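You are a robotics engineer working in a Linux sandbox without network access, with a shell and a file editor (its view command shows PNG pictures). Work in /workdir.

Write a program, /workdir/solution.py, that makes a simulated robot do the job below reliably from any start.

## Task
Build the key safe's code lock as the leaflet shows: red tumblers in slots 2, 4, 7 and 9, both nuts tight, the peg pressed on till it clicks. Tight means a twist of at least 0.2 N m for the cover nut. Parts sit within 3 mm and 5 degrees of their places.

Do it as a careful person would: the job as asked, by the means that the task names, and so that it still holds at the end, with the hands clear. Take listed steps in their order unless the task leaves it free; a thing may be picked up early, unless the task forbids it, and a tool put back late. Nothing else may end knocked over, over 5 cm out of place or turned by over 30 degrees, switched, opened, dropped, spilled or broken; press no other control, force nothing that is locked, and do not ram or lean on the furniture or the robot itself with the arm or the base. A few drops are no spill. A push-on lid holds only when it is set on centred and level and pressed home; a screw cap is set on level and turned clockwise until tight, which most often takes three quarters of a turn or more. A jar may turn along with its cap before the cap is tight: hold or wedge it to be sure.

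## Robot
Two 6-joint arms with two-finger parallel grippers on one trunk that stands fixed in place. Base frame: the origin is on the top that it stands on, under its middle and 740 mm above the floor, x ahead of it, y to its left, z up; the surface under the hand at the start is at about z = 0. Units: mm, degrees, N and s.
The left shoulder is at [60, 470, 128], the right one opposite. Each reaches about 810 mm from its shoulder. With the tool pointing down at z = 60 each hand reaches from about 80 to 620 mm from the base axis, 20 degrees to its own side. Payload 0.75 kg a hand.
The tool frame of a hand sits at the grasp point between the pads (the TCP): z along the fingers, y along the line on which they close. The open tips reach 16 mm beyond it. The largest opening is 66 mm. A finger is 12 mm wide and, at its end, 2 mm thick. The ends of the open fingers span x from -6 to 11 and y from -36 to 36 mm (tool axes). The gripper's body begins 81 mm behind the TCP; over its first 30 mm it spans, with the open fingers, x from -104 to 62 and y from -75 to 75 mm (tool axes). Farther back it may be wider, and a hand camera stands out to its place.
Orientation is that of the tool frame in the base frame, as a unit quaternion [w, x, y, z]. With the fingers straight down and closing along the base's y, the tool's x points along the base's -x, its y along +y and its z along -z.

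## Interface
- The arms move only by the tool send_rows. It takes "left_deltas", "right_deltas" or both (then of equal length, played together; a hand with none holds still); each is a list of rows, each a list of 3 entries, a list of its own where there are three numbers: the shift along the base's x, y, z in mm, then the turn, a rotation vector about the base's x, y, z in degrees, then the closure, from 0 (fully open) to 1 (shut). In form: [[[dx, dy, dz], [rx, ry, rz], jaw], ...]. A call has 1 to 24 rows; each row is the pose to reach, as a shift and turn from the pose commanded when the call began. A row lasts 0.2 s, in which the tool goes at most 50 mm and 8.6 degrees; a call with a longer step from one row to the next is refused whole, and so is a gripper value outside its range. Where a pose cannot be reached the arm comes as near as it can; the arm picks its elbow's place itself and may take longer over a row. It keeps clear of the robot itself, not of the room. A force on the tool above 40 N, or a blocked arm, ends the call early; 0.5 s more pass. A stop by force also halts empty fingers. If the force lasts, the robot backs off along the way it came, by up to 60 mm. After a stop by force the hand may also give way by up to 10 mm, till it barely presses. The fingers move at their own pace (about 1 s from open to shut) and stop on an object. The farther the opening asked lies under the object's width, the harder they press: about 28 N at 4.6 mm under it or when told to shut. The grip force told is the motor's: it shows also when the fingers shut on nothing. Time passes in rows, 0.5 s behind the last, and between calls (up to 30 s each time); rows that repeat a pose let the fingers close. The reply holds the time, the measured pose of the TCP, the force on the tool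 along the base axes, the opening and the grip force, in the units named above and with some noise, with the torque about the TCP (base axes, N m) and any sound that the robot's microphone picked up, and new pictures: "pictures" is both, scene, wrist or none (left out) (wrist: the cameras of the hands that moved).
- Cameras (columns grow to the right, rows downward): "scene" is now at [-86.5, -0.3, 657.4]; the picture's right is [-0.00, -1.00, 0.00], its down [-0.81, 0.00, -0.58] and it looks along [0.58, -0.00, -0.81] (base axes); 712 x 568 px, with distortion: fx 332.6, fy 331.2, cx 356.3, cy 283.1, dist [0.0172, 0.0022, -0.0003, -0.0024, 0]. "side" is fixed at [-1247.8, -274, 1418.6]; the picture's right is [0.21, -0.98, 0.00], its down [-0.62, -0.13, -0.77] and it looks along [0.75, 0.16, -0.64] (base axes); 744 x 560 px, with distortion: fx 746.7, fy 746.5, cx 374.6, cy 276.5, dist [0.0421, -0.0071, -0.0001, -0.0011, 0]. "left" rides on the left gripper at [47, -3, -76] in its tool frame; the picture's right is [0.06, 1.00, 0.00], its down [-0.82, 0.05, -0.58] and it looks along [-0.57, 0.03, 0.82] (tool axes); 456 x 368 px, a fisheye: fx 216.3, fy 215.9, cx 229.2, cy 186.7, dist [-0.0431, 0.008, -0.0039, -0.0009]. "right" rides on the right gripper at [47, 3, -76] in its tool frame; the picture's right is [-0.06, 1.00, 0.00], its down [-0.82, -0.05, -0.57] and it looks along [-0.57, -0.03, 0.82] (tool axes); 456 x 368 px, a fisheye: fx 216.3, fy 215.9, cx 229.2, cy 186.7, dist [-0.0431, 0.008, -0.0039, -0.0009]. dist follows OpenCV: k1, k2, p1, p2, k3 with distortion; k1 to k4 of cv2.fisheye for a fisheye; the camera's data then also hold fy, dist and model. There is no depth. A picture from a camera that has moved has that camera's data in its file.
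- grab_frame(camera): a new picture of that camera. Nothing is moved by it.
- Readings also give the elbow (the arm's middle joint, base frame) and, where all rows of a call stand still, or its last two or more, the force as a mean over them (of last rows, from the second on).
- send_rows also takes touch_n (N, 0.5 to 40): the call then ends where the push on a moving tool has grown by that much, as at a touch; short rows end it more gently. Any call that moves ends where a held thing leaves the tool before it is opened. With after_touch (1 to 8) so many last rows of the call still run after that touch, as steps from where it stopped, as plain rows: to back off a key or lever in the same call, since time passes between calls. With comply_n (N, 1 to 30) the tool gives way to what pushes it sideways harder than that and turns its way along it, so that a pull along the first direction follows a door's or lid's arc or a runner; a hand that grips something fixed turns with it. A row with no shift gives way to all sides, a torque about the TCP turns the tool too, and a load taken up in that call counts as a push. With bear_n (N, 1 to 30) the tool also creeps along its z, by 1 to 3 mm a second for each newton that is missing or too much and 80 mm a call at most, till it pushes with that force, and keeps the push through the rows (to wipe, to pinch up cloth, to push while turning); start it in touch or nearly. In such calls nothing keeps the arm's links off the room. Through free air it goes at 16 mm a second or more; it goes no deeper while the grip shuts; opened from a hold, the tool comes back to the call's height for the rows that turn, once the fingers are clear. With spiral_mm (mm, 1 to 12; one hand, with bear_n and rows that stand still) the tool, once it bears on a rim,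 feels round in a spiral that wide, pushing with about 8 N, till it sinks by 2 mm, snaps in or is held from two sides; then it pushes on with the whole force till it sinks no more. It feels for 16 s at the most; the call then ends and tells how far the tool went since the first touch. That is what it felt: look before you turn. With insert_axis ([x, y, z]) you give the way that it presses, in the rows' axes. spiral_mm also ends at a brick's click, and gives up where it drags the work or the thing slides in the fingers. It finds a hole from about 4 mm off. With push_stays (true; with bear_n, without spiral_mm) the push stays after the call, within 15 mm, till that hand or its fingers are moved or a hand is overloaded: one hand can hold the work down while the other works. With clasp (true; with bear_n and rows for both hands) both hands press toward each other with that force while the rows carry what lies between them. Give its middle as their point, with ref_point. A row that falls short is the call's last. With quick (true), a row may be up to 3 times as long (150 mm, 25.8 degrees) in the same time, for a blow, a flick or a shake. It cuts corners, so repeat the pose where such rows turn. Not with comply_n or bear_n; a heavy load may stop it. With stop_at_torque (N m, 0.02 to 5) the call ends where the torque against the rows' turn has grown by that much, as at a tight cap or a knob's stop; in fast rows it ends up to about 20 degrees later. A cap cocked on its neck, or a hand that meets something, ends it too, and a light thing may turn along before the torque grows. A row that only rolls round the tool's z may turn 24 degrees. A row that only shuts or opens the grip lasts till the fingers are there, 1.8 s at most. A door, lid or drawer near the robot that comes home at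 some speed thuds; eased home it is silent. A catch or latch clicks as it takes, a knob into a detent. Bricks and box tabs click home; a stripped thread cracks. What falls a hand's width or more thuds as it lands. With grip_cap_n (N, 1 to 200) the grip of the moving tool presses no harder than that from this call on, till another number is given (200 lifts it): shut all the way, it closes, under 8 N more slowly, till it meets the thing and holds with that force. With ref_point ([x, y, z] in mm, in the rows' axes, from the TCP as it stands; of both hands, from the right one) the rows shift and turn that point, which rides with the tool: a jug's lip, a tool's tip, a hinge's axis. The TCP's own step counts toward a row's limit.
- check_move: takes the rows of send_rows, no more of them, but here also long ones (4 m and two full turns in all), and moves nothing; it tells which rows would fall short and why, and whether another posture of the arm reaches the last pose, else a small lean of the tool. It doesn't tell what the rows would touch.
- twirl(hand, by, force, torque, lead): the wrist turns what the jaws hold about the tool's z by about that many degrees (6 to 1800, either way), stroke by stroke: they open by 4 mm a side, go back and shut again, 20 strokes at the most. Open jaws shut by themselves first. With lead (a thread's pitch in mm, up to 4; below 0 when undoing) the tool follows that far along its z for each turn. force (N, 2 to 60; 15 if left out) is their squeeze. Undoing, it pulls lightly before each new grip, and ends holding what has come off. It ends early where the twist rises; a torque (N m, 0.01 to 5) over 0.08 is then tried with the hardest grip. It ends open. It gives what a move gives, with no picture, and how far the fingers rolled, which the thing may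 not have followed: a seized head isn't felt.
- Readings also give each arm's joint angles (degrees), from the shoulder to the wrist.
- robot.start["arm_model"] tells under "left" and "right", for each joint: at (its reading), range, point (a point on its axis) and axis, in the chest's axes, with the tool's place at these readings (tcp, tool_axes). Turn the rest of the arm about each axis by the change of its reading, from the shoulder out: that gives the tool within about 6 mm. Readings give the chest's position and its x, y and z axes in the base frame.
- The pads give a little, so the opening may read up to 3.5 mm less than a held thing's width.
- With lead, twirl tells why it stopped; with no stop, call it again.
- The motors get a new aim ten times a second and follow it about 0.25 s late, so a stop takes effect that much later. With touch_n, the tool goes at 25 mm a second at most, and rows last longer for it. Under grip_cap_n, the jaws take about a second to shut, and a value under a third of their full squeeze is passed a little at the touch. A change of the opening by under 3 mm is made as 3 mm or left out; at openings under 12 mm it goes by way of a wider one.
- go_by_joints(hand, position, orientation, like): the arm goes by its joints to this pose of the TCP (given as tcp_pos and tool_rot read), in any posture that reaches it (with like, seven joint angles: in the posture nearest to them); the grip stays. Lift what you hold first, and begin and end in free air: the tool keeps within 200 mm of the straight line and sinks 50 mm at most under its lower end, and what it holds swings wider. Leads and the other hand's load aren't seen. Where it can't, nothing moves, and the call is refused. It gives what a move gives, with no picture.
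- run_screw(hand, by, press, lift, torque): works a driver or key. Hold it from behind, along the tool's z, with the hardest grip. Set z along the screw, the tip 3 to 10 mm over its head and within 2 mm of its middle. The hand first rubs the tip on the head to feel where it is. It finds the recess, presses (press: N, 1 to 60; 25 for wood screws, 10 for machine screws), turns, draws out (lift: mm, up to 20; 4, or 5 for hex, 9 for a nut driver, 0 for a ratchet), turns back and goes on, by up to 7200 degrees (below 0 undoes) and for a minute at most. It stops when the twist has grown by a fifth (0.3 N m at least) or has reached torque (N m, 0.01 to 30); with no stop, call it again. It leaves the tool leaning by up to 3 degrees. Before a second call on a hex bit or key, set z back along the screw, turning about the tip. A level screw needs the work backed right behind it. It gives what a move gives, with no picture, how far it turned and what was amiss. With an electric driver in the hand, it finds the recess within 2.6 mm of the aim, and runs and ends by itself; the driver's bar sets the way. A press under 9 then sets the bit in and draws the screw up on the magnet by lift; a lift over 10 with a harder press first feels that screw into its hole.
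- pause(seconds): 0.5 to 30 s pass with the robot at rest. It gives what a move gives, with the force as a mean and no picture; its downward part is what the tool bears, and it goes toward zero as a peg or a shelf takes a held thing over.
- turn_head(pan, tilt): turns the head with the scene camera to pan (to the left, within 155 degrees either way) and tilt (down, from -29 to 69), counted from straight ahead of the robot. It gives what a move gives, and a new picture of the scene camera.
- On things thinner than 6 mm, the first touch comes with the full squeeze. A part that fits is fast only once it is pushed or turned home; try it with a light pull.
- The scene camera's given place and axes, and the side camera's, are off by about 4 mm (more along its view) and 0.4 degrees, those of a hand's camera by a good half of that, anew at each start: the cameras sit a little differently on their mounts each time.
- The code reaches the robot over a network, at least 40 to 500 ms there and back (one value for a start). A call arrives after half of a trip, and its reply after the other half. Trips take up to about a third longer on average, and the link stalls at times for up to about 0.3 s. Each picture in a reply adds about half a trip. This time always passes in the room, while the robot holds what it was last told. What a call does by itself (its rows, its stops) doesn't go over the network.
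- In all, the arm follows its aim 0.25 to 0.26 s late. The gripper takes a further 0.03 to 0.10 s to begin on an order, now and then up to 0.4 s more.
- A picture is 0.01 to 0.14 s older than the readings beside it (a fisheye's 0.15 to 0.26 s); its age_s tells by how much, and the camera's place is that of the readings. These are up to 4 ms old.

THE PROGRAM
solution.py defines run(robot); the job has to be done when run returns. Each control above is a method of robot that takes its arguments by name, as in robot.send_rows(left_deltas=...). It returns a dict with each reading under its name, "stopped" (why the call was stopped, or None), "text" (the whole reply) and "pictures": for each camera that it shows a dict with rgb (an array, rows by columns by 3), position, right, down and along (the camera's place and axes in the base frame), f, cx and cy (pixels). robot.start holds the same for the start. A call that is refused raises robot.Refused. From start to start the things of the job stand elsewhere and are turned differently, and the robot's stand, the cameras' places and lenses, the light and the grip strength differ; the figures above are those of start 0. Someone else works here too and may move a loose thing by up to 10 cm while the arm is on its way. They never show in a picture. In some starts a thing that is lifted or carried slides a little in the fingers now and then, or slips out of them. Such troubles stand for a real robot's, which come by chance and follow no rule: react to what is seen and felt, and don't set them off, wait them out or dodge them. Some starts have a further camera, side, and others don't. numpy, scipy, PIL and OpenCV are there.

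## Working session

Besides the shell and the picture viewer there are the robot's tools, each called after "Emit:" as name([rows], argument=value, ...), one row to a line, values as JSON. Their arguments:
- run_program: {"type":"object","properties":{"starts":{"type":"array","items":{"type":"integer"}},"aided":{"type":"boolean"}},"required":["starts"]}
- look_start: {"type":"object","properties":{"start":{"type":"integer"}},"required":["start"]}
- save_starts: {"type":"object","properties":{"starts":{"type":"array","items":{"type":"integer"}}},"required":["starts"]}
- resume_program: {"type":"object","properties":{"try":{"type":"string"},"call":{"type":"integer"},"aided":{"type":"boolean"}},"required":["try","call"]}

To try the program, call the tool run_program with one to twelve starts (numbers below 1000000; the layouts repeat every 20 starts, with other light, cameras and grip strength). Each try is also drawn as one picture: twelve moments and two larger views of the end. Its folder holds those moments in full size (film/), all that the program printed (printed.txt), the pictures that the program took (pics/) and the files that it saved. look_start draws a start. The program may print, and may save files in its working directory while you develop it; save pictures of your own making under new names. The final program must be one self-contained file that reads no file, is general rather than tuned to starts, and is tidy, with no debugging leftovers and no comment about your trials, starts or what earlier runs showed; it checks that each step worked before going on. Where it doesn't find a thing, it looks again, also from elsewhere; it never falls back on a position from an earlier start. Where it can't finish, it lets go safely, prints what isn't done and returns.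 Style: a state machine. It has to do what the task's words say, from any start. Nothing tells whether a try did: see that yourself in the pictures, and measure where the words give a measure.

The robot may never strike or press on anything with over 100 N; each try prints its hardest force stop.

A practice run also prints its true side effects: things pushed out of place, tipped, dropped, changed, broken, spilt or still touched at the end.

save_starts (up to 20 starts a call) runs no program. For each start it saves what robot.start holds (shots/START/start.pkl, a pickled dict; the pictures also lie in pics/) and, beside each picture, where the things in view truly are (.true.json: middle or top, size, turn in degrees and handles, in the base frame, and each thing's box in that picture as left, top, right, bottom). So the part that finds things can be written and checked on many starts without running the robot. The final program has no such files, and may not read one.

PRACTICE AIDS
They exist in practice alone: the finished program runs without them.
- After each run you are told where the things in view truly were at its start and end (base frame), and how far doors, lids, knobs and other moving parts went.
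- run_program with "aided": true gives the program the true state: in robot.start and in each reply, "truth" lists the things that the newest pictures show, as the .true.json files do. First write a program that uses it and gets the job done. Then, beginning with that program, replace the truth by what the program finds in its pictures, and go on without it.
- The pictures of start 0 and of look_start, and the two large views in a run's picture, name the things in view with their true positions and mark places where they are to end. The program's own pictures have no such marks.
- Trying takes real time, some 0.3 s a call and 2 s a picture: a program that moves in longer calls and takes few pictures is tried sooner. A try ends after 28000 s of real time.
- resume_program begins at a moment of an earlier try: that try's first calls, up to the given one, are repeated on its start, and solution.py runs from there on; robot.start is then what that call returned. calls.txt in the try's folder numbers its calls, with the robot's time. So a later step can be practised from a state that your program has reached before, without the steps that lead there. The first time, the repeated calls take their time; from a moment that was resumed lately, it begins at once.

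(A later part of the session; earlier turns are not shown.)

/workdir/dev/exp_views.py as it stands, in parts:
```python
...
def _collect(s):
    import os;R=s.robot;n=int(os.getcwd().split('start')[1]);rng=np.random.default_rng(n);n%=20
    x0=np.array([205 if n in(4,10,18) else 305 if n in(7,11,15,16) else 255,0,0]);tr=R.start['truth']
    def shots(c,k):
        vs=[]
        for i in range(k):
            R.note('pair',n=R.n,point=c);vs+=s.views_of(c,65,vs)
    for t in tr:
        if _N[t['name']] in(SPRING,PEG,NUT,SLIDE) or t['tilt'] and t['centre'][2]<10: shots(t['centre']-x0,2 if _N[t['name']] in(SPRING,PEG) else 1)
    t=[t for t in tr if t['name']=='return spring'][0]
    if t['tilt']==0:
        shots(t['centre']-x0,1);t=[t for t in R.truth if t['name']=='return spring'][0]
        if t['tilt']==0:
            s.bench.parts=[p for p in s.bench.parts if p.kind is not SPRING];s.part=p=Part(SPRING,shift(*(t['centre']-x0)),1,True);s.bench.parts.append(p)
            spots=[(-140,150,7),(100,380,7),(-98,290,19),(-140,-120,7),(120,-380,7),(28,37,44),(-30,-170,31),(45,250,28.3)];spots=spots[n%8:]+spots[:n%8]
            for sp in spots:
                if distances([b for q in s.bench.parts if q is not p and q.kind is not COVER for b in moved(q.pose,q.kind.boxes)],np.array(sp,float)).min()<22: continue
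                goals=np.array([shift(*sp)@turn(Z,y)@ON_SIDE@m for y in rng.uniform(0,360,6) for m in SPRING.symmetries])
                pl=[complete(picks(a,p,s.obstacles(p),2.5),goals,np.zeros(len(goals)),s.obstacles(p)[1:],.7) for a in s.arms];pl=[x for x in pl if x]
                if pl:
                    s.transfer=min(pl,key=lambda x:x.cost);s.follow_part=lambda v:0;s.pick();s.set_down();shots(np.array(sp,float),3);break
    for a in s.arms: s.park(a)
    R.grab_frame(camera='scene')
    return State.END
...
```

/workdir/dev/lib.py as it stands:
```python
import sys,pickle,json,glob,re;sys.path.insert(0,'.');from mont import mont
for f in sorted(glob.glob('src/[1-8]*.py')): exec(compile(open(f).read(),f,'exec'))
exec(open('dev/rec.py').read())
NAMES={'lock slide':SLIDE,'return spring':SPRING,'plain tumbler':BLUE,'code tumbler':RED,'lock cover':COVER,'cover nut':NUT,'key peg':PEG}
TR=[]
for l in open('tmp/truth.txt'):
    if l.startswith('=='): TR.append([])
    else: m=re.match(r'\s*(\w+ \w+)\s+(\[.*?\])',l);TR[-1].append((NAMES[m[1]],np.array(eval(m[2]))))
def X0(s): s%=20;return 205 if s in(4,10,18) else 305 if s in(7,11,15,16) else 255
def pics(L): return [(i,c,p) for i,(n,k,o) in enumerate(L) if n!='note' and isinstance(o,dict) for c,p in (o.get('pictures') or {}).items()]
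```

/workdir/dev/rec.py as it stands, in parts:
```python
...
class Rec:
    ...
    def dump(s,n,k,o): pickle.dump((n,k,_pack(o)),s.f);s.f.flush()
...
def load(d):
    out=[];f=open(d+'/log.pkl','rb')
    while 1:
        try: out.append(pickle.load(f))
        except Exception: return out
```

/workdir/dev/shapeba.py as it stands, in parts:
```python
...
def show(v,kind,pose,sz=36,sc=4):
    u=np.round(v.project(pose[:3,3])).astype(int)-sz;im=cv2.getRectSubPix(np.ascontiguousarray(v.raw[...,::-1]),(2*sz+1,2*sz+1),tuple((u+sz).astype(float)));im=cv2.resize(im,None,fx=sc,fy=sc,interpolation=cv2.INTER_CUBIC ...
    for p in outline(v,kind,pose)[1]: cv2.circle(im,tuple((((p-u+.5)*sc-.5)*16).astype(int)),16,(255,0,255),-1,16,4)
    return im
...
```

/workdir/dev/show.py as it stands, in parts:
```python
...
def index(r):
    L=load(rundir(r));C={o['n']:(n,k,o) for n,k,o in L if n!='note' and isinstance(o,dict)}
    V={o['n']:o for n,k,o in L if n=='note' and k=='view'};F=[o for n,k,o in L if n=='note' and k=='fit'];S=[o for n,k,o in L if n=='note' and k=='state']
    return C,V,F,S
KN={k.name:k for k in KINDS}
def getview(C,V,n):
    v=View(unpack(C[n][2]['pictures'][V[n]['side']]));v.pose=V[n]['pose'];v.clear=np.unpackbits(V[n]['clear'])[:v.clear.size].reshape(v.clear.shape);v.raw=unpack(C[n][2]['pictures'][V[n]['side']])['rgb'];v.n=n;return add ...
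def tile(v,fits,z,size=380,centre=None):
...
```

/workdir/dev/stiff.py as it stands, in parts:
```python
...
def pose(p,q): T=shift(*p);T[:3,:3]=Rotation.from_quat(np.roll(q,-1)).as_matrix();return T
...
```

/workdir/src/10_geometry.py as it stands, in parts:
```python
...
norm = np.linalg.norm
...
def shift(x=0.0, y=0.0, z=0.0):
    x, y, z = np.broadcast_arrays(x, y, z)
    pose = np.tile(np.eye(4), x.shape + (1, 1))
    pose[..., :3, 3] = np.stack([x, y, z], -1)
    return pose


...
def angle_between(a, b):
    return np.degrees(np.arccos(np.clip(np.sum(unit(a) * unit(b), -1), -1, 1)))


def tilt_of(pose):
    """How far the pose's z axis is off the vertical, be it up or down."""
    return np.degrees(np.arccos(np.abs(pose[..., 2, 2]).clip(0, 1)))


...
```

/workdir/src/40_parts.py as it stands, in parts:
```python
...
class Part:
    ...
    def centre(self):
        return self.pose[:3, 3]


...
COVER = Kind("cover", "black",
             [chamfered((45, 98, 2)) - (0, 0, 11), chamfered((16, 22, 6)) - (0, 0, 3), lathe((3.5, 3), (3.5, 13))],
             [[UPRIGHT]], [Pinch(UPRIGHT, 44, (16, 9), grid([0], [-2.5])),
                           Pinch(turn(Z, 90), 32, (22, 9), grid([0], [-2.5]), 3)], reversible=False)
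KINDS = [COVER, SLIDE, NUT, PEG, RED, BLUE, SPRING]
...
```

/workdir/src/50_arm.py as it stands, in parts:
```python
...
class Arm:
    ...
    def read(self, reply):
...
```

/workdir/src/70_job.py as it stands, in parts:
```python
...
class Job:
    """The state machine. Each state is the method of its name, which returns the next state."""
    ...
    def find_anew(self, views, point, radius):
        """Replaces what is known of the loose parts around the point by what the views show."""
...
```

Emit:
run_program(starts=[4,6,7,8,9,10,11,13,14,15,17,18], aided=true)

```text
start 4: the program ran to its end; ended at 64 s after 24 calls; force stops 0; side effects: none; picture: runs/025_start4/film.png
truly, at the start (base frame, mm): lock slide middle [298.0, -10.0, 24.0], turned -95.0 degrees; return spring middle [358.0, -178.0, 25.0], turned -21.0 degrees; plain tumbler middle [297.0, 308.0, 26.0], turned -54.0 degrees; code tumbler middle [217.0, 154.0, 26.0], turned 136.0 degrees; plain tumbler middle [77.0, 31.0, 14.0], turned 20.0 degrees; code tumbler middle [93.0, 197.0, 26.0], turned 117.0 degrees; plain tumbler middle [354.0, 258.0, 26.0], turned 24.0 degrees; plain tumbler middle [100.0, 162.0, 26.0], turned 143.0 degrees; code tumbler middle [300.0, 276.0, 26.0], turned 13.0 degrees; plain tumbler middle [81.0, 103.0, 14.0], turned 171.0 degrees; code tumbler middle [131.0, 96.0, 26.0], turned 143.0 degrees; plain tumbler middle [274.0, 221.0, 26.0], turned -85.0 degrees; lock cover middle [175.0, -235.0, 33.0], turned -90.0 degrees; cover nut middle [338.0, -8.0, 19.0], turned 29.0 degrees; cover nut middle [253.0, -339.0, 19.0], turned 29.0 degrees; key peg middle [348.0, -225.0, 21.0], turned -57.0 degrees
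truly, at the end (base frame, mm): lock slide middle [298.0, -10.0, 24.0], turned -95.0 degrees; return spring middle [327.0, -84.0, 19.0], turned 20.0 degrees; plain tumbler middle [297.0, 308.0, 26.0], turned -54.0 degrees; code tumbler middle [217.0, 154.0, 26.0], turned 137.0 degrees; plain tumbler middle [77.0, 31.0, 14.0], turned 20.0 degrees; code tumbler middle [93.0, 197.0, 26.0], turned 117.0 degrees; plain tumbler middle [354.0, 258.0, 26.0], turned 24.0 degrees; plain tumbler middle [100.0, 162.0, 26.0], turned 143.0 degrees; code tumbler middle [300.0, 276.0, 26.0], turned 13.0 degrees; plain tumbler middle [81.0, 103.0, 14.0], turned 171.0 degrees; code tumbler middle [131.0, 96.0, 26.0], turned 143.0 degrees; plain tumbler middle [274.0, 221.0, 26.0], turned -85.0 degrees; lock cover middle [175.0, -235.0, 33.0], turned -90.0 degrees; cover nut middle [338.0, -8.0, 19.0], turned 29.0 degrees; cover nut middle [253.0, -339.0, 19.0], turned 29.0 degrees; key peg middle [346.0, -226.0, 21.0], turned -128.0 degrees
done 0 calls 24 attempts [0, 0, 0, 0, 0, 0, 0, 0, 0, 0, 0, 0, 0, 0, 0, 0]

start 6: the program ran to its end; ended at 75 s after 27 calls; force stops 0; side effects: none; picture: runs/025_start6/film.png
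truly, at the start (base frame, mm): lock slide middle [425.0, 142.0, 24.0], turned 66.0 degrees; return spring middle [348.0, 45.0, 25.0], turned -141.0 degrees; plain tumbler middle [293.0, 369.0, 4.0], turned 56.0 degrees; code tumbler middle [254.0, 294.0, 26.0], turned -113.0 degrees; plain tumbler middle [128.0, 198.0, 14.0], turned -72.0 degrees; code tumbler middle [121.0, 346.0, 4.0], turned 82.0 degrees; plain tumbler middle [327.0, 11.0, 26.0], turned -24.0 degrees; plain tumbler middle [233.0, 207.0, 26.0], turned -148.0 degrees; code tumbler middle [341.0, 247.0, 26.0], turned 84.0 degrees; plain tumbler middle [144.0, 14.0, 26.0], turned 11.0 degrees; code tumbler middle [146.0, 234.0, 26.0], turned -127.0 degrees; plain tumbler middle [370.0, 241.0, 26.0], turned -100.0 degrees; lock cover middle [225.0, -235.0, 33.0], turned -90.0 degrees; cover nut middle [421.0, -83.0, 19.0], turned 53.0 degrees; cover nut middle [347.0, -336.0, 19.0], turned 121.0 degrees; key peg middle [409.0, -222.0, 21.0], turned 45.0 degrees
truly, at the end (base frame, mm): lock slide middle [425.0, 142.0, 24.0], turned 66.0 degrees; return spring middle [348.0, 45.0, 25.0], turned -141.0 degrees; plain tumbler middle [293.0, 369.0, 4.0], turned 56.0 degrees; code tumbler middle [254.0, 294.0, 26.0], turned -113.0 degrees; plain tumbler middle [128.0, 198.0, 14.0], turned -72.0 degrees; code tumbler middle [121.0, 346.0, 4.0], turned 82.0 degrees; plain tumbler middle [327.0, 11.0, 26.0], turned -24.0 degrees; plain tumbler middle [233.0, 207.0, 26.0], turned -148.0 degrees; code tumbler middle [341.0, 247.0, 26.0], turned 84.0 degrees; plain tumbler middle [144.0, 14.0, 26.0], turned 11.0 degrees; code tumbler middle [146.0, 234.0, 26.0], turned -127.0 degrees; plain tumbler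 middle [370.0, 241.0, 26.0], turned -100.0 degrees; lock cover middle [225.0, -235.0, 33.0], turned -90.0 degrees; cover nut middle [421.0, -83.0, 19.0], turned 53.0 degrees; cover nut middle [347.0, -336.0, 19.0], turned 121.0 degrees; key peg middle [409.0, -222.0, 21.0], turned 45.0 degrees
ote('state',state=st.name,n=R.n,snap=_snap(s),x0=T['x0']);t=s.transfer
    ~~~~~~^^^^^^^^^^^^^^^^^^^^^^^^^^^^^^^^^^^^^^^^^^^^^^^^^^^^^^
  File "solution.py", line 1708, in note
    def note(s,tag,**k): s.dump('note',tag,k)
                         ~~~~~~^^^^^^^^^^^^^^
  File "solution.py", line 1707, in dump
    def dump(s,n,k,o): pickle.dump((n,k,_pack(o)),s.f);s.f.flush()
                       ~~~~~~~~~~~^^^^^^^^^^^^^^^^^^^^
AttributeError: Can't get local object '_collect.<locals>.<lambda>'

done 0 calls 27 attempts [0, 0, 0, 0, 0, 0, 0, 0, 0, 0, 0, 0, 0, 0, 0, 0]

start 7: the program ran to its end; ended at 82 s after 25 calls; force stops 0; side effects: none; picture: runs/025_start7/film.png
truly, at the start (base frame, mm): lock slide middle [469.0, -2.0, 24.0], turned -175.0 degrees; return spring middle [474.0, 127.0, 25.0], turned -170.0 degrees; plain tumbler middle [373.0, 360.0, 14.0], turned -105.0 degrees; code tumbler middle [307.0, 320.0, 26.0], turned -23.0 degrees; plain tumbler middle [171.0, -57.0, 14.0], turned 50.0 degrees; code tumbler middle [174.0, 155.0, 14.0], turned -174.0 degrees; plain tumbler middle [443.0, 303.0, 26.0], turned -31.0 degrees; plain tumbler middle [164.0, 249.0, 14.0], turned -102.0 degrees; code tumbler middle [378.0, 109.0, 26.0], turned -64.0 degrees; plain tumbler middle [283.0, 247.0, 26.0], turned 168.0 degrees; code tumbler middle [228.0, 131.0, 26.0], turned 57.0 degrees; plain tumbler middle [423.0, 241.0, 26.0], turned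 -47.0 degrees; lock cover middle [275.0, -235.0, 33.0], turned -90.0 degrees; cover nut middle [441.0, -93.0, 19.0], turned 101.0 degrees; cover nut middle [473.0, -316.0, 19.0], turned 97.0 degrees; key peg middle [418.0, -325.0, 21.0], turned -174.0 degrees
truly, at the end (base frame, mm): lock slide middle [469.0, -2.0, 24.0], turned -175.0 degrees; return spring middle [474.0, 127.0, 25.0], turned -170.0 degrees; plain tumbler middle [373.0, 360.0, 14.0], turned -105.0 degrees; code tumbler middle [307.0, 320.0, 26.0], turned -23.0 degrees; plain tumbler middle [171.0, -57.0, 14.0], turned 50.0 degrees; code tumbler middle [174.0, 155.0, 14.0], turned -174.0 degrees; plain tumbler middle [443.0, 303.0, 26.0], turned -31.0 degrees; plain tumbler middle [164.0, 249.0, 14.0], turned -102.0 degrees; code tumbler middle [378.0, 109.0, 26.0], turned -64.0 degrees; plain tumbler middle [283.0, 247.0, 26.0], turned 168.0 degrees; code tumbler middle [228.0, 131.0, 26.0], turned 57.0 degrees; plain tumbler middle [423.0, 241.0, 26.0], turned -47.0 degrees; lock cover middle [275.0, -235.0, 33.0], turned -90.0 degrees; cover nut middle [441.0, -93.0, 19.0], turned 101.0 degrees; cover nut middle [473.0, -316.0, 19.0], turned 97.0 degrees; key peg middle [418.0, -325.0, 21.0], turned -174.0 degrees
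ote('state',state=st.name,n=R.n,snap=_snap(s),x0=T['x0']);t=s.transfer
    ~~~~~~^^^^^^^^^^^^^^^^^^^^^^^^^^^^^^^^^^^^^^^^^^^^^^^^^^^^^^
  File "solution.py", line 1708, in note
    def note(s,tag,**k): s.dump('note',tag,k)
                         ~~~~~~^^^^^^^^^^^^^^
  File "solution.py", line 1707, in dump
    def dump(s,n,k,o): pickle.dump((n,k,_pack(o)),s.f);s.f.flush()
                       ~~~~~~~~~~~^^^^^^^^^^^^^^^^^^^^
AttributeError: Can't get local object '_collect.<locals>.<lambda>'

done 0 calls 25 attempts [0, 0, 0, 0, 0, 0, 0, 0, 0, 0, 0, 0, 0, 0, 0, 0]

start 8: the program ran to its end; ended at 81 s after 29 calls; force stops 0; side effects: none; picture: runs/025_start8/film.png
truly, at the start (base frame, mm): lock slide middle [359.0, 209.0, 24.0], turned -139.0 degrees; return spring middle [409.0, -56.0, 25.0], turned 144.0 degrees; plain tumbler middle [396.0, 273.0, 26.0], turned 23.0 degrees; code tumbler middle [281.0, 370.0, 4.0], turned 63.0 degrees; plain tumbler middle [166.0, 217.0, 26.0], turned -105.0 degrees; code tumbler middle [130.0, 198.0, 14.0], turned 155.0 degrees; plain tumbler middle [324.0, 145.0, 26.0], turned 0.0 degrees; plain tumbler middle [112.0, -64.0, 14.0], turned 116.0 degrees; code tumbler middle [300.0, 150.0, 26.0], turned -90.0 degrees; plain tumbler middle [124.0, 141.0, 14.0], turned -75.0 degrees; code tumbler middle [179.0, 340.0, 26.0], turned 9.0 degrees; plain tumbler middle [357.0, 371.0, 7.0], turned 4.0 degrees; lock cover middle [225.0, -235.0, 33.0], turned -90.0 degrees; cover nut middle [355.0, -216.0, 19.0], turned -101.0 degrees; cover nut middle [308.0, -288.0, 19.0], turned -45.0 degrees; key peg middle [350.0, -328.0, 21.0], turned 143.0 degrees
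truly, at the end (base frame, mm): lock slide middle [359.0, 209.0, 24.0], turned -139.0 degrees; return spring middle [409.0, -56.0, 25.0], turned 144.0 degrees; plain tumbler middle [396.0, 273.0, 26.0], turned 23.0 degrees; code tumbler middle [281.0, 370.0, 4.0], turned 63.0 degrees; plain tumbler middle [166.0, 217.0, 26.0], turned -105.0 degrees; code tumbler middle [130.0, 198.0, 14.0], turned 155.0 degrees; plain tumbler middle [324.0, 145.0, 26.0], turned 0.0 degrees; plain tumbler middle [112.0, -64.0, 14.0], turned 116.0 degrees; code tumbler middle [300.0, 150.0, 26.0], turned -90.0 degrees; plain tumbler middle [124.0, 141.0, 14.0], turned -75.0 degrees; code tumbler middle [179.0, 340.0, 26.0], turned 9.0 degrees; plain tumbler middle [357.0, 371.0, 7.0], turned 4.0 degrees; lock cover middle [225.0, -235.0, 33.0], turned -90.0 degrees; cover nut middle [355.0, -216.0, 19.0], turned -101.0 degrees; cover nut middle [308.0, -288.0, 19.0], turned -45.0 degrees; key peg middle [350.0, -328.0, 21.0], turned 143.0 degrees
ote('state',state=st.name,n=R.n,snap=_snap(s),x0=T['x0']);t=s.transfer
    ~~~~~~^^^^^^^^^^^^^^^^^^^^^^^^^^^^^^^^^^^^^^^^^^^^^^^^^^^^^^
  File "solution.py", line 1708, in note
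    def note(s,tag,**k): s.dump('note',tag,k)
                         ~~~~~~^^^^^^^^^^^^^^
  File "solution.py", line 1707, in dump
    def dump(s,n,k,o): pickle.dump((n,k,_pack(o)),s.f);s.f.flush()
                       ~~~~~~~~~~~^^^^^^^^^^^^^^^^^^^^
AttributeError: Can't get local object '_collect.<locals>.<lambda>'

done 0 calls 29 attempts [0, 0, 0, 0, 0, 0, 0, 0, 0, 0, 0, 0, 0, 0, 0, 0]

start 9: the program ran to its end; ended at 83 s after 29 calls; force stops 0; side effects: none; picture: runs/025_start9/film.png
truly, at the start (base frame, mm): lock slide middle [395.0, -164.0, 24.0], turned -35.0 degrees; return spring middle [390.0, 191.0, 25.0], turned -68.0 degrees; plain tumbler middle [290.0, 338.0, 26.0], turned -39.0 degrees; code tumbler middle [431.0, 222.0, 26.0], turned 83.0 degrees; plain tumbler middle [249.0, 144.0, 26.0], turned -28.0 degrees; code tumbler middle [120.0, 275.0, 14.0], turned -102.0 degrees; plain tumbler middle [263.0, 257.0, 26.0], turned 76.0 degrees; plain tumbler middle [115.0, 97.0, 4.0], turned -175.0 degrees; code tumbler middle [389.0, 349.0, 26.0], turned 59.0 degrees; plain tumbler middle [248.0, 198.0, 26.0], turned -174.0 degrees; code tumbler middle [207.0, 372.0, 4.0], turned -20.0 degrees; plain tumbler middle [337.0, 251.0, 26.0], turned -46.0 degrees; lock cover middle [225.0, -235.0, 33.0], turned -90.0 degrees; cover nut middle [343.0, 116.0, 19.0], turned 167.0 degrees; cover nut middle [330.0, -348.0, 19.0], turned -90.0 degrees; key peg middle [388.0, -278.0, 21.0], turned 148.0 degrees
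truly, at the end (base frame, mm): lock slide middle [395.0, -164.0, 24.0], turned -35.0 degrees; return spring middle [390.0, 191.0, 25.0], turned -68.0 degrees; plain tumbler middle [290.0, 338.0, 26.0], turned -39.0 degrees; code tumbler middle [431.0, 222.0, 26.0], turned 83.0 degrees; plain tumbler middle [249.0, 144.0, 26.0], turned -28.0 degrees; code tumbler middle [120.0, 275.0, 14.0], turned -102.0 degrees; plain tumbler middle [263.0, 257.0, 26.0], turned 76.0 degrees; plain tumbler middle [115.0, 97.0, 4.0], turned -175.0 degrees; code tumbler middle [389.0, 349.0, 26.0], turned 59.0 degrees; plain tumbler middle [248.0, 198.0, 26.0], turned -174.0 degrees; code tumbler middle [207.0, 372.0, 4.0], turned -20.0 degrees; plain tumbler middle [337.0, 251.0, 26.0], turned -46.0 degrees; lock cover middle [225.0, -235.0, 33.0], turned -90.0 degrees; cover nut middle [343.0, 116.0, 19.0], turned 167.0 degrees; cover nut middle [330.0, -348.0, 19.0], turned -90.0 degrees; key peg middle [388.0, -278.0, 21.0], turned 148.0 degrees
ote('state',state=st.name,n=R.n,snap=_snap(s),x0=T['x0']);t=s.transfer
    ~~~~~~^^^^^^^^^^^^^^^^^^^^^^^^^^^^^^^^^^^^^^^^^^^^^^^^^^^^^^
  File "solution.py", line 1708, in note
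    def note(s,tag,**k): s.dump('note',tag,k)
                         ~~~~~~^^^^^^^^^^^^^^
  File "solution.py", line 1707, in dump
    def dump(s,n,k,o): pickle.dump((n,k,_pack(o)),s.f);s.f.flush()
                       ~~~~~~~~~~~^^^^^^^^^^^^^^^^^^^^
AttributeError: Can't get local object '_collect.<locals>.<lambda>'

done 0 calls 29 attempts [0, 0, 0, 0, 0, 0, 0, 0, 0, 0, 0, 0, 0, 0, 0, 0]

start 10: the program ran to its end; ended at 73 s after 25 calls; force stops 0; side effects: none; picture: runs/025_start10/film.png
truly, at the start (base frame, mm): lock slide middle [320.0, 157.0, 24.0], turned 24.0 degrees; return spring middle [283.0, 14.0, 25.0], turned 174.0 degrees; plain tumbler middle [303.0, 230.0, 26.0], turned 50.0 degrees; code tumbler middle [223.0, 192.0, 26.0], turned -103.0 degrees; plain tumbler middle [129.0, 239.0, 26.0], turned -148.0 degrees; code tumbler middle [134.0, 155.0, 26.0], turned 72.0 degrees; plain tumbler middle [242.0, 335.0, 26.0], turned -79.0 degrees; plain tumbler middle [194.0, 182.0, 26.0], turned -124.0 degrees; code tumbler middle [355.0, 300.0, 26.0], turned 90.0 degrees; plain tumbler middle [99.0, 84.0, 26.0], turned -46.0 degrees; code tumbler middle [69.0, 168.0, 4.0], turned -106.0 degrees; plain tumbler middle [204.0, 134.0, 26.0], turned 33.0 degrees; lock cover middle [175.0, -235.0, 33.0], turned -90.0 degrees; cover nut middle [368.0, -170.0, 19.0], turned 26.0 degrees; cover nut middle [260.0, -171.0, 19.0], turned -71.0 degrees; key peg middle [295.0, -339.0, 21.0], turned 67.0 degrees
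truly, at the end (base frame, mm): lock slide middle [320.0, 157.0, 24.0], turned 24.0 degrees; return spring middle [283.0, 14.0, 25.0], turned 174.0 degrees; plain tumbler middle [303.0, 230.0, 26.0], turned 50.0 degrees; code tumbler middle [223.0, 192.0, 26.0], turned -103.0 degrees; plain tumbler middle [129.0, 239.0, 26.0], turned -148.0 degrees; code tumbler middle [134.0, 155.0, 26.0], turned 72.0 degrees; plain tumbler middle [242.0, 335.0, 26.0], turned -79.0 degrees; plain tumbler middle [194.0, 182.0, 26.0], turned -124.0 degrees; code tumbler middle [355.0, 300.0, 26.0], turned 90.0 degrees; plain tumbler middle [99.0, 84.0, 26.0], turned -46.0 degrees; code tumbler middle [69.0, 168.0, 4.0], turned -106.0 degrees; plain tumbler middle [204.0, 134.0, 26.0], turned 33.0 degrees; lock cover middle [175.0, -235.0, 33.0], turned -90.0 degrees; cover nut middle [368.0, -170.0, 19.0], turned 26.0 degrees; cover nut middle [260.0, -171.0, 19.0], turned -71.0 degrees; key peg middle [295.0, -339.0, 21.0], turned 67.0 degrees
ote('state',state=st.name,n=R.n,snap=_snap(s),x0=T['x0']);t=s.transfer
    ~~~~~~^^^^^^^^^^^^^^^^^^^^^^^^^^^^^^^^^^^^^^^^^^^^^^^^^^^^^^
  File "solution.py", line 1708, in note
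    def note(s,tag,**k): s.dump('note',tag,k)
                         ~~~~~~^^^^^^^^^^^^^^
  File "solution.py", line 1707, in dump
    def dump(s,n,k,o): pickle.dump((n,k,_pack(o)),s.f);s.f.flush()
                       ~~~~~~~~~~~^^^^^^^^^^^^^^^^^^^^
AttributeError: Can't get local object '_collect.<locals>.<lambda>'

done 0 calls 25 attempts [0, 0, 0, 0, 0, 0, 0, 0, 0, 0, 0, 0, 0, 0, 0, 0]

start 11: the program ran to its end; ended at 69 s after 24 calls; force stops 0; side effects: none; picture: runs/025_start11/film.png
truly, at the start (base frame, mm): lock slide middle [436.0, 79.0, 24.0], turned 21.0 degrees; return spring middle [477.0, 140.0, 25.0], turned 0.0 degrees; plain tumbler middle [449.0, 259.0, 26.0], turned 179.0 degrees; code tumbler middle [308.0, 248.0, 26.0], turned 131.0 degrees; plain tumbler middle [179.0, 68.0, 14.0], turned 151.0 degrees; code tumbler middle [178.0, -7.0, 14.0], turned -132.0 degrees; plain tumbler middle [371.0, 348.0, 26.0], turned -157.0 degrees; plain tumbler middle [183.0, -150.0, 14.0], turned 177.0 degrees; code tumbler middle [389.0, 280.0, 26.0], turned -92.0 degrees; plain tumbler middle [217.0, 313.0, 26.0], turned -170.0 degrees; code tumbler middle [294.0, 336.0, 26.0], turned -73.0 degrees; plain tumbler middle [378.0, 223.0, 26.0], turned 135.0 degrees; lock cover middle [275.0, -235.0, 33.0], turned -90.0 degrees; cover nut middle [465.0, -185.0, 19.0], turned -157.0 degrees; cover nut middle [444.0, -345.0, 19.0], turned -164.0 degrees; key peg middle [372.0, -222.0, 21.0], turned 179.0 degrees
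truly, at the end (base frame, mm): lock slide middle [436.0, 79.0, 24.0], turned 21.0 degrees; return spring middle [477.0, 140.0, 25.0], turned 0.0 degrees; plain tumbler middle [449.0, 259.0, 26.0], turned 179.0 degrees; code tumbler middle [308.0, 248.0, 26.0], turned 131.0 degrees; plain tumbler middle [179.0, 68.0, 14.0], turned 151.0 degrees; code tumbler middle [178.0, -7.0, 14.0], turned -132.0 degrees; plain tumbler middle [371.0, 348.0, 26.0], turned -157.0 degrees; plain tumbler middle [183.0, -150.0, 14.0], turned 177.0 degrees; code tumbler middle [389.0, 280.0, 26.0], turned -92.0 degrees; plain tumbler middle [217.0, 313.0, 26.0], turned -170.0 degrees; code tumbler middle [294.0, 336.0, 26.0], turned -73.0 degrees; plain tumbler middle [378.0, 223.0, 26.0], turned 135.0 degrees; lock cover middle [275.0, -235.0, 33.0], turned -90.0 degrees; cover nut middle [465.0, -185.0, 19.0], turned -157.0 degrees; cover nut middle [444.0, -345.0, 19.0], turned -164.0 degrees; key peg middle [372.0, -222.0, 21.0], turned 179.0 degrees
ote('state',state=st.name,n=R.n,snap=_snap(s),x0=T['x0']);t=s.transfer
    ~~~~~~^^^^^^^^^^^^^^^^^^^^^^^^^^^^^^^^^^^^^^^^^^^^^^^^^^^^^^
  File "solution.py", line 1708, in note
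    def note(s,tag,**k): s.dump('note',tag,k)
                         ~~~~~~^^^^^^^^^^^^^^
  File "solution.py", line 1707, in dump
    def dump(s,n,k,o): pickle.dump((n,k,_pack(o)),s.f);s.f.flush()
                       ~~~~~~~~~~~^^^^^^^^^^^^^^^^^^^^
AttributeError: Can't get local object '_collect.<locals>.<lambda>'

done 0 calls 24 attempts [0, 0, 0, 0, 0, 0, 0, 0, 0, 0, 0, 0, 0, 0, 0, 0]

start 13: the program ran to its end; ended at 81 s after 29 calls; force stops 0; side effects: none; picture: runs/025_start13/film.png
truly, at the start (base frame, mm): lock slide middle [401.0, -184.0, 24.0], turned -123.0 degrees; return spring middle [429.0, -2.0, 25.0], turned -89.0 degrees; plain tumbler middle [329.0, -17.0, 26.0], turned -178.0 degrees; code tumbler middle [325.0, 190.0, 26.0], turned 131.0 degrees; plain tumbler middle [111.0, 345.0, 7.0], turned 75.0 degrees; code tumbler middle [122.0, 252.0, 7.0], turned 90.0 degrees; plain tumbler middle [325.0, 279.0, 26.0], turned 83.0 degrees; plain tumbler middle [228.0, 122.0, 26.0], turned -70.0 degrees; code tumbler middle [379.0, 241.0, 26.0], turned 88.0 degrees; plain tumbler middle [176.0, 341.0, 26.0], turned 169.0 degrees; code tumbler middle [145.0, 180.0, 26.0], turned -21.0 degrees; plain tumbler middle [384.0, 332.0, 26.0], turned -91.0 degrees; lock cover middle [225.0, -235.0, 33.0], turned -90.0 degrees; cover nut middle [395.0, -71.0, 19.0], turned 64.0 degrees; cover nut middle [358.0, -321.0, 19.0], turned -145.0 degrees; key peg middle [369.0, -275.0, 21.0], turned -149.0 degrees
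truly, at the end (base frame, mm): lock slide middle [401.0, -184.0, 24.0], turned -123.0 degrees; return spring middle [429.0, -2.0, 25.0], turned -89.0 degrees; plain tumbler middle [329.0, -17.0, 26.0], turned -178.0 degrees; code tumbler middle [325.0, 190.0, 26.0], turned 131.0 degrees; plain tumbler middle [111.0, 345.0, 7.0], turned 75.0 degrees; code tumbler middle [122.0, 252.0, 7.0], turned 90.0 degrees; plain tumbler middle [325.0, 279.0, 26.0], turned 83.0 degrees; plain tumbler middle [228.0, 122.0, 26.0], turned -70.0 degrees; code tumbler middle [379.0, 241.0, 26.0], turned 88.0 degrees; plain tumbler middle [176.0, 341.0, 26.0], turned 169.0 degrees; code tumbler middle [145.0, 180.0, 26.0], turned -21.0 degrees; plain tumbler middle [384.0, 332.0, 26.0], turned -91.0 degrees; lock cover middle [225.0, -235.0, 33.0], turned -90.0 degrees; cover nut middle [395.0, -71.0, 19.0], turned 64.0 degrees; cover nut middle [358.0, -321.0, 19.0], turned -145.0 degrees; key peg middle [369.0, -275.0, 21.0], turned -149.0 degrees
ote('state',state=st.name,n=R.n,snap=_snap(s),x0=T['x0']);t=s.transfer
    ~~~~~~^^^^^^^^^^^^^^^^^^^^^^^^^^^^^^^^^^^^^^^^^^^^^^^^^^^^^^
  File "solution.py", line 1708, in note
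    def note(s,tag,**k): s.dump('note',tag,k)
                         ~~~~~~^^^^^^^^^^^^^^
  File "solution.py", line 1707, in dump
    def dump(s,n,k,o): pickle.dump((n,k,_pack(o)),s.f);s.f.flush()
                       ~~~~~~~~~~~^^^^^^^^^^^^^^^^^^^^
AttributeError: Can't get local object '_collect.<locals>.<lambda>'

done 0 calls 29 attempts [0, 0, 0, 0, 0, 0, 0, 0, 0, 0, 0, 0, 0, 0, 0, 0]

start 14: the program ran to its end; ended at 93 s after 28 calls; force stops 0; side effects: none; picture: runs/025_start14/film.png
truly, at the start (base frame, mm): lock slide middle [434.0, -48.0, 24.0], turned -121.0 degrees; return spring middle [379.0, 98.0, 25.0], turned 5.0 degrees; plain tumbler middle [354.0, 320.0, 26.0], turned -153.0 degrees; code tumbler middle [429.0, 244.0, 26.0], turned 12.0 degrees; plain tumbler middle [122.0, 254.0, 4.0], turned -178.0 degrees; code tumbler middle [155.0, 79.0, 26.0], turned 31.0 degrees; plain tumbler middle [387.0, 242.0, 26.0], turned 122.0 degrees; plain tumbler middle [237.0, 272.0, 26.0], turned -129.0 degrees; code tumbler middle [258.0, 312.0, 26.0], turned 17.0 degrees; plain tumbler middle [155.0, 146.0, 26.0], turned 136.0 degrees; code tumbler middle [119.0, 188.0, 4.0], turned 74.0 degrees; plain tumbler middle [407.0, 283.0, 26.0], turned -50.0 degrees; lock cover middle [225.0, -235.0, 33.0], turned -90.0 degrees; cover nut middle [380.0, -166.0, 19.0], turned 40.0 degrees; cover nut middle [337.0, -360.0, 9.0], turned -132.0 degrees; key peg middle [304.0, -195.0, 21.0], turned -168.0 degrees
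truly, at the end (base frame, mm): lock slide middle [434.0, -48.0, 24.0], turned -121.0 degrees; return spring middle [379.0, 98.0, 25.0], turned 5.0 degrees; plain tumbler middle [354.0, 320.0, 26.0], turned -153.0 degrees; code tumbler middle [429.0, 244.0, 26.0], turned 12.0 degrees; plain tumbler middle [122.0, 254.0, 4.0], turned -178.0 degrees; code tumbler middle [155.0, 79.0, 26.0], turned 31.0 degrees; plain tumbler middle [387.0, 242.0, 26.0], turned 122.0 degrees; plain tumbler middle [237.0, 272.0, 26.0], turned -129.0 degrees; code tumbler middle [258.0, 312.0, 26.0], turned 17.0 degrees; plain tumbler middle [155.0, 146.0, 26.0], turned 136.0 degrees; code tumbler middle [119.0, 188.0, 4.0], turned 74.0 degrees; plain tumbler middle [407.0, 283.0, 26.0], turned -50.0 degrees; lock cover middle [225.0, -235.0, 33.0], turned -90.0 degrees; cover nut middle [380.0, -166.0, 19.0], turned 40.0 degrees; cover nut middle [337.0, -360.0, 9.0], turned -132.0 degrees; key peg middle [304.0, -195.0, 21.0], turned -168.0 degrees
ote('state',state=st.name,n=R.n,snap=_snap(s),x0=T['x0']);t=s.transfer
    ~~~~~~^^^^^^^^^^^^^^^^^^^^^^^^^^^^^^^^^^^^^^^^^^^^^^^^^^^^^^
  File "solution.py", line 1708, in note
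    def note(s,tag,**k): s.dump('note',tag,k)
                         ~~~~~~^^^^^^^^^^^^^^
  File "solution.py", line 1707, in dump
    def dump(s,n,k,o): pickle.dump((n,k,_pack(o)),s.f);s.f.flush()
                       ~~~~~~~~~~~^^^^^^^^^^^^^^^^^^^^
AttributeError: Can't get local object '_collect.<locals>.<lambda>'

done 0 calls 28 attempts [0, 0, 0, 0, 0, 0, 0, 0, 0, 0, 0, 0, 0, 0, 0, 0]

start 15: the program ran to its end; ended at 78 s after 24 calls; force stops 0; side effects: none; picture: runs/025_start15/film.png
truly, at the start (base frame, mm): lock slide middle [430.0, 50.0, 24.0], turned 149.0 degrees; return spring middle [481.0, 115.0, 25.0], turned -63.0 degrees; plain tumbler middle [396.0, 334.0, 26.0], turned -23.0 degrees; code tumbler middle [390.0, 303.0, 16.0], turned -177.0 degrees; plain tumbler middle [208.0, -40.0, 26.0], turned -29.0 degrees; code tumbler middle [234.0, 317.0, 26.0], turned 41.0 degrees; plain tumbler middle [375.0, 161.0, 26.0], turned -94.0 degrees; plain tumbler middle [222.0, 217.0, 26.0], turned 165.0 degrees; code tumbler middle [393.0, 244.0, 26.0], turned -141.0 degrees; plain tumbler middle [291.0, 167.0, 26.0], turned -121.0 degrees; code tumbler middle [214.0, 65.0, 26.0], turned -106.0 degrees; plain tumbler middle [304.0, 289.0, 26.0], turned -29.0 degrees; lock cover middle [275.0, -235.0, 33.0], turned -90.0 degrees; cover nut middle [423.0, -152.0, 19.0], turned -147.0 degrees; cover nut middle [482.0, -299.0, 19.0], turned -76.0 degrees; key peg middle [418.0, -378.0, 9.0], turned 140.0 degrees
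truly, at the end (base frame, mm): lock slide middle [430.0, 50.0, 24.0], turned 149.0 degrees; return spring middle [481.0, 115.0, 25.0], turned -63.0 degrees; plain tumbler middle [396.0, 334.0, 26.0], turned -23.0 degrees; code tumbler middle [390.0, 303.0, 16.0], turned -177.0 degrees; plain tumbler middle [208.0, -40.0, 26.0], turned -29.0 degrees; code tumbler middle [234.0, 317.0, 26.0], turned 41.0 degrees; plain tumbler middle [375.0, 161.0, 26.0], turned -94.0 degrees; plain tumbler middle [222.0, 217.0, 26.0], turned 165.0 degrees; code tumbler middle [393.0, 244.0, 26.0], turned -141.0 degrees; plain tumbler middle [291.0, 167.0, 26.0], turned -121.0 degrees; code tumbler middle [214.0, 65.0, 26.0], turned -106.0 degrees; plain tumbler middle [304.0, 289.0, 26.0], turned -29.0 degrees; lock cover middle [275.0, -235.0, 33.0], turned -90.0 degrees; cover nut middle [423.0, -152.0, 19.0], turned -147.0 degrees; cover nut middle [482.0, -299.0, 19.0], turned -76.0 degrees; key peg middle [418.0, -378.0, 9.0], turned 140.0 degrees
ote('state',state=st.name,n=R.n,snap=_snap(s),x0=T['x0']);t=s.transfer
    ~~~~~~^^^^^^^^^^^^^^^^^^^^^^^^^^^^^^^^^^^^^^^^^^^^^^^^^^^^^^
  File "solution.py", line 1708, in note
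    def note(s,tag,**k): s.dump('note',tag,k)
                         ~~~~~~^^^^^^^^^^^^^^
  File "solution.py", line 1707, in dump
    def dump(s,n,k,o): pickle.dump((n,k,_pack(o)),s.f);s.f.flush()
                       ~~~~~~~~~~~^^^^^^^^^^^^^^^^^^^^
AttributeError: Can't get local object '_collect.<locals>.<lambda>'

done 0 calls 24 attempts [0, 0, 0, 0, 0, 0, 0, 0, 0, 0, 0, 0, 0, 0, 0, 0]

start 17: the program ran to its end; ended at 94 s after 33 calls; force stops 0; side effects: none; picture: runs/025_start17/film.png
truly, at the start (base frame, mm): lock slide middle [377.0, 159.0, 24.0], turned 142.0 degrees; return spring middle [473.0, 10.0, 7.0], turned -90.0 degrees; plain tumbler middle [328.0, 27.0, 26.0], turned 49.0 degrees; code tumbler middle [380.0, 371.0, 4.0], turned -98.0 degrees; plain tumbler middle [116.0, 59.0, 14.0], turned -46.0 degrees; code tumbler middle [132.0, 140.0, 14.0], turned -104.0 degrees; plain tumbler middle [268.0, 348.0, 26.0], turned 23.0 degrees; plain tumbler middle [117.0, -40.0, 4.0], turned -171.0 degrees; code tumbler middle [290.0, 371.0, 4.0], turned 168.0 degrees; plain tumbler middle [112.0, 166.0, 14.0], turned -63.0 degrees; code tumbler middle [111.0, 211.0, 4.0], turned -160.0 degrees; plain tumbler middle [402.0, 271.0, 26.0], turned 124.0 degrees; lock cover middle [225.0, -235.0, 33.0], turned -90.0 degrees; cover nut middle [370.0, -151.0, 19.0], turned -100.0 degrees; cover nut middle [434.0, -318.0, 19.0], turned -91.0 degrees; key peg middle [404.0, -233.0, 21.0], turned 58.0 degrees
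truly, at the end (base frame, mm): lock slide middle [377.0, 159.0, 24.0], turned 142.0 degrees; return spring middle [473.0, 10.0, 7.0], turned -90.0 degrees; plain tumbler middle [328.0, 27.0, 26.0], turned 49.0 degrees; code tumbler middle [380.0, 371.0, 4.0], turned -98.0 degrees; plain tumbler middle [116.0, 59.0, 14.0], turned -46.0 degrees; code tumbler middle [132.0, 140.0, 14.0], turned -104.0 degrees; plain tumbler middle [268.0, 348.0, 26.0], turned 23.0 degrees; plain tumbler middle [117.0, -40.0, 4.0], turned -171.0 degrees; code tumbler middle [290.0, 371.0, 4.0], turned 168.0 degrees; plain tumbler middle [112.0, 166.0, 14.0], turned -63.0 degrees; code tumbler middle [111.0, 211.0, 4.0], turned -160.0 degrees; plain tumbler middle [402.0, 271.0, 26.0], turned 124.0 degrees; lock cover middle [225.0, -235.0, 33.0], turned -90.0 degrees; cover nut middle [370.0, -151.0, 19.0], turned -100.0 degrees; cover nut middle [434.0, -318.0, 19.0], turned -91.0 degrees; key peg middle [404.0, -233.0, 21.0], turned 58.0 degrees
done 0 calls 33 attempts [0, 0, 0, 0, 0, 0, 0, 0, 0, 0, 0, 0, 0, 0, 0, 0]

start 18: the program ran to its end; ended at 66 s after 25 calls; force stops 0; side effects: none; picture: runs/025_start18/film.png
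truly, at the start (base frame, mm): lock slide middle [353.0, 184.0, 24.0], turned -43.0 degrees; return spring middle [424.0, 59.0, 7.0], turned 88.0 degrees; plain tumbler middle [202.0, 287.0, 26.0], turned 156.0 degrees; code tumbler middle [361.0, 260.0, 26.0], turned 178.0 degrees; plain tumbler middle [70.0, -24.0, 14.0], turned 148.0 degrees; code tumbler middle [198.0, 215.0, 16.0], turned -5.0 degrees; plain tumbler middle [290.0, 259.0, 26.0], turned 51.0 degrees; plain tumbler middle [93.0, 164.0, 26.0], turned -75.0 degrees; code tumbler middle [335.0, 320.0, 26.0], turned 160.0 degrees; plain tumbler middle [120.0, 247.0, 26.0], turned 79.0 degrees; code tumbler middle [177.0, 349.0, 26.0], turned -157.0 degrees; plain tumbler middle [226.0, 146.0, 26.0], turned -49.0 degrees; lock cover middle [175.0, -235.0, 33.0], turned -90.0 degrees; cover nut middle [432.0, -51.0, 14.0], turned -100.0 degrees; cover nut middle [382.0, -294.0, 19.0], turned -122.0 degrees; key peg middle [374.0, -253.0, 21.0], turned -141.0 degrees
truly, at the end (base frame, mm): lock slide middle [353.0, 184.0, 24.0], turned -43.0 degrees; return spring middle [424.0, 59.0, 7.0], turned 88.0 degrees; plain tumbler middle [202.0, 287.0, 26.0], turned 156.0 degrees; code tumbler middle [361.0, 260.0, 26.0], turned 178.0 degrees; plain tumbler middle [70.0, -24.0, 14.0], turned 148.0 degrees; code tumbler middle [198.0, 215.0, 16.0], turned -5.0 degrees; plain tumbler middle [290.0, 259.0, 26.0], turned 51.0 degrees; plain tumbler middle [93.0, 164.0, 26.0], turned -75.0 degrees; code tumbler middle [335.0, 320.0, 26.0], turned 160.0 degrees; plain tumbler middle [120.0, 247.0, 26.0], turned 79.0 degrees; code tumbler middle [177.0, 349.0, 26.0], turned -157.0 degrees; plain tumbler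 middle [226.0, 146.0, 26.0], turned -49.0 degrees; lock cover middle [175.0, -235.0, 33.0], turned -90.0 degrees; cover nut middle [432.0, -51.0, 14.0], turned -100.0 degrees; cover nut middle [382.0, -294.0, 19.0], turned -122.0 degrees; key peg middle [374.0, -253.0, 21.0], turned -141.0 degrees
done 0 calls 25 attempts [0, 0, 0, 0, 0, 0, 0, 0, 0, 0, 0, 0, 0, 0, 0, 0]
```

```bash
cd /workdir && sed -i 's/s.follow_part=lambda v:0/Job.follow_part=lambda s,v:0/' dev/exp_views.py && cat > dev/mkset.py <<'EOF'
# mkset.py RUNGLOB... : stores view pairs with truth in data/
exec(open('dev/show.py').read())
import os;os.makedirs('data',exist_ok=True)
for d in sorted(sum([glob.glob(f'runs/{a}_*') for a in sys.argv[1:]],[])):
    r=d[5:].replace('_start','/');s=int(r.split('/')[1]);L=load(d);C,V,F,S=index(r);out=[];x0=np.array([X0(s),0,0])
    marks=[(o['n'],o['point']) for n,k,o in L if n=='note' and k=='pair']+[(o['n'],o['snap']['parts'][o['snap']['part']]['pose'][:3,3]) for o in S if o['state']=='INSPECT']
    for n,pt in marks:
        ns=[m for m in V if m>n][:2]
        if len(ns)<2 or not C[ns[0]][2].get('truth'): continue
        T={}
        for m in ns:
            for t in C[m][2]['truth']:
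                if t['name'] in NAMES: T[(t['name'],*np.round(np.array(t['centre'])/6))]=(NAMES[t['name']].name,t['centre']-x0,t['yaw'],t['tilt'])
        sn=[o for o in S if o['n']<=n][-1]['snap']
        out.append(dict(run=r,ns=ns,point=np.array(pt),truth=list(T.values()),snap=sn,C={m:(0,0,{'pictures':{V[m]['side']:C[m][2]['pictures'][V[m]['side']]}}) for m in ns},V={m:V[m] for m in ns}))
    pickle.dump(out,open(f'data/{d[5:]}.pkl','wb'));print(r,len(out),end='; ')
EOF
cat > dev/t_close.py <<'EOF'
# t_close.py COLOUR [v]: find_parts on stored pairs
exec(open('dev/show.py').read())
import multiprocessing as mp;cv2.setNumThreads(1)
def pairs(): return [p for f in sorted(glob.glob('data/*.pkl')) for p in pickle.load(open(f,'rb'))]
def setup(p):
    j=Job(None);sn=p['snap'];j.base=sn['rest']['base'];j.bench.case=p['V'][p['ns'][1]]['case']
    j.bench.parts=[Part(**{**q,'kind':KN[q['kind']]}) for i,q in enumerate(sn['parts']) if i in sn['bench']['parts'] and (q['seated'] or q['kind']=='cover')]
    if not any(q.kind is COVER for q in j.bench.parts): j.bench.parts.append(Part(COVER,shift(-30,-235,33)))
    return j,[getview(p['C'],p['V'],n) for n in p['ns']]
def one(p):
    j,vs=setup(p);ks=[k for k in KINDS if k.colour==col];j.missing_kinds=lambda:ks;out=[];rad=75
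    if col=='black':
        rad=130
        for s in j.steps[:12]: s.done=True
    f=j.find_anew(vs,p['point'],rad)
    for k,c,yaw,tilt in p['truth']:
        if KN[k].colour!=col or any(q.seated and norm(q.centre-c)<4 for q in j.bench.parts): continue
        m=[q for q in f if norm(q.centre-c)<14];d=norm((c-p['point'])[:2]);tag=f"{p['run']} {p['ns'][0]} {k} {c} tt{tilt}"
        if m:
            q=min(m,key=lambda q:norm(q.centre-c));f.remove(q);t=angle_between(q.pose[:3,2],[0,0,1]);te=min(abs(t-tilt),abs(180-t-tilt) if q.kind.reversible else 999);e=norm(q.centre-c)
            out.append(('near' if d<25 else 'far',e if q.kind.name==k else 99,te,q.score,q.exact,tag+f' -> {q.kind.name} e{(q.centre-c).round(1)} t{t:.0f} s{q.score:.2f}'))
        elif d<25: out.append(('miss',0,0,0,0,tag))
    return out+[('false',0,0,q.score,q.exact,f"{p['run']} {p['ns'][0]} {q.kind.name} {q.centre.round()} t{tilt_of(q.pose):.0f} s{q.score:.2f}") for q in f]
if sys.argv[0].endswith('t_close.py'):
    col=sys.argv[1];P=[p for p in pairs() if col=='steel' and (not p['snap']['steps'][1][1] or 'all' in sys.argv) or col!='steel' and any(KN[t[0]].colour==col and norm((t[1]-p['point'])[:2])<25 for t in p['truth'])];t0=time.time()
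    R=sum(mp.Pool(2).map(one,P),[]);N=[r for r in R if r[0]=='near'];bad=[r for r in N if r[1]>1.6 or r[2]>6 or not r[4]]
    print(len(P),'pairs',round(time.time()-t0),'s; near',len(N),'bad',len(bad),'err',np.percentile([r[1] for r in N],[50,90]),'score',np.percentile([r[3] for r in N],[10,50]),'miss',sum(r[0]=='miss' for r in R),'false',sum(r[0]=='false' for r in R),'false exact',sum(r[0]=='false' and r[4] for r in R))
    for r in (bad+[r for r in R if r[0]=='miss' or r[0]=='false' and r[4]])[:14]: print(' ',r[0],r[5])
EOF
export OMP_NUM_THREADS=1 OPENBLAS_NUM_THREADS=1; python dev/mkset.py 022 023 024 025; echo; for c in steel yellow black; do python dev/t_close.py $c; done
```

```text
022/0 3; 023/0 3; 023/1 12; 023/2 14; 023/3 14; 024/0 16; 024/2 14; 024/3 19; 024/5 16; 025/10 9; 025/11 8; 025/13 10; 025/14 10; 025/15 8; 025/17 11; 025/18 7; 025/4 8; 025/6 10; 025/7 8; 025/8 10; 025/9 10; 
158 pairs 36 s; near 46 bad 6 err [0.34 1.16] score [0.5 0.71] miss 1 false 67 false exact 25
  near 024/3 34 spring [88 -232 19] tt90 -> spring e[-0.5 -0.2 -0.1] t90 s0.27
  near 025/17 8 spring [218 10 7] tt90 -> spring e[2.5 0.5 0] t90 s0.37
  near 025/17 11 spring [218 10 7] tt90 -> spring e[-0.5 -1.3 4.4] t61 s0.51
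  near 025/18 8 spring [219 59 7] tt90 -> spring e[-0.6 1.3 2.4] t92 s0.44
  near 025/18 11 spring [219 59 7] tt90 -> spring e[2.5 -0.7 0] t90 s0.42
  near 025/7 11 spring [169 127 25] tt0 -> spring e[0.7 0 0.1] t0 s0.48
  false 022/0 6 spring [238 -174 28] t19 s0.50
  false 023/2 30 spring [-46 50 33] t30 s0.53
  false 023/2 53 spring [249 -32 27] t81 s0.53
  false 023/3 6 spring [228 48 37] t34 s0.61
  false 024/3 6 spring [225 45 40] t34 s0.62
  false 024/3 65 spring [-100 314 12] t18 s0.53
  false 024/3 90 spring [-97 243 13] t85 s0.59
  false 024/3 90 spring [-105 263 14] t87 s0.55
77 pairs 63 s; near 77 bad 16 err [0.69 3.43] score [0.62 0.77] miss 0 false 2 false exact 0
  near 023/1 6 slide [127 150 24] tt0 -> slide e[1.6 0.7 -6.4] t90 s0.61
  near 023/2 6 slide [186 -54 24] tt0 -> slide e[1.8 -2.2 -1.5] t14 s0.83
  near 023/2 30 slide [0 8 43] tt8 -> slide e[-1.5 -0.1 -0.8] t10 s0.77
  near 023/3 53 slide [153 -22 24] tt0 -> slide e[2.1 -1.3 -2.1] t10 s0.73
  near 024/2 6 slide [186 -54 24] tt0 -> slide e[2.6 -0.6 -2.1] t15 s0.80
  near 024/5 6 slide [127 -124 24] tt0 -> slide e[-0.7 -0.3 -4.1] t90 s0.76
  near 024/5 14 slide [127 -124 24] tt0 -> slide e[-0.6 -0.3 -4.1] t90 s0.78
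  near 025/10 15 nut [163 -170 19] tt0 -> nut e[0.4 -0.6 6] t168 s0.78
  near 025/13 6 slide [146 -184 24] tt0 -> slide e[2.5 -2.3 -0.9] t16 s0.76
  near 025/14 20 nut [82 -360 9] tt33 -> nut e[0.3 -2 2.5] t148 s0.58
  near 025/18 15 nut [227 -51 14] tt133 -> nut e[0.8 0.3 -2.3] t124 s0.62
  near 025/18 18 nut [177 -294 19] tt0 -> nut e[0.8 1 5.4] t161 s0.76
  near 025/4 6 slide [93 -10 24] tt0 -> slide e[-2.2 0.3 -0.3] t15 s0.79
  near 025/4 15 nut [48 -339 19] tt0 -> nut e[3.6 2.8 -3] t67 s0.57
3 pairs 1 s; near 3 bad 2 err [2.83 3.64] score [0.8 0.81] miss 0 false 0 false exact 0
  near 024/0 317 cover [-30 -235 33] tt0 -> cover e[0.2 -2.5 -1.2] t0 s0.79
  near 024/5 300 cover [-30 -235 33] tt0 -> cover e[0.2 -3.6 -1.3] t0 s0.81
```

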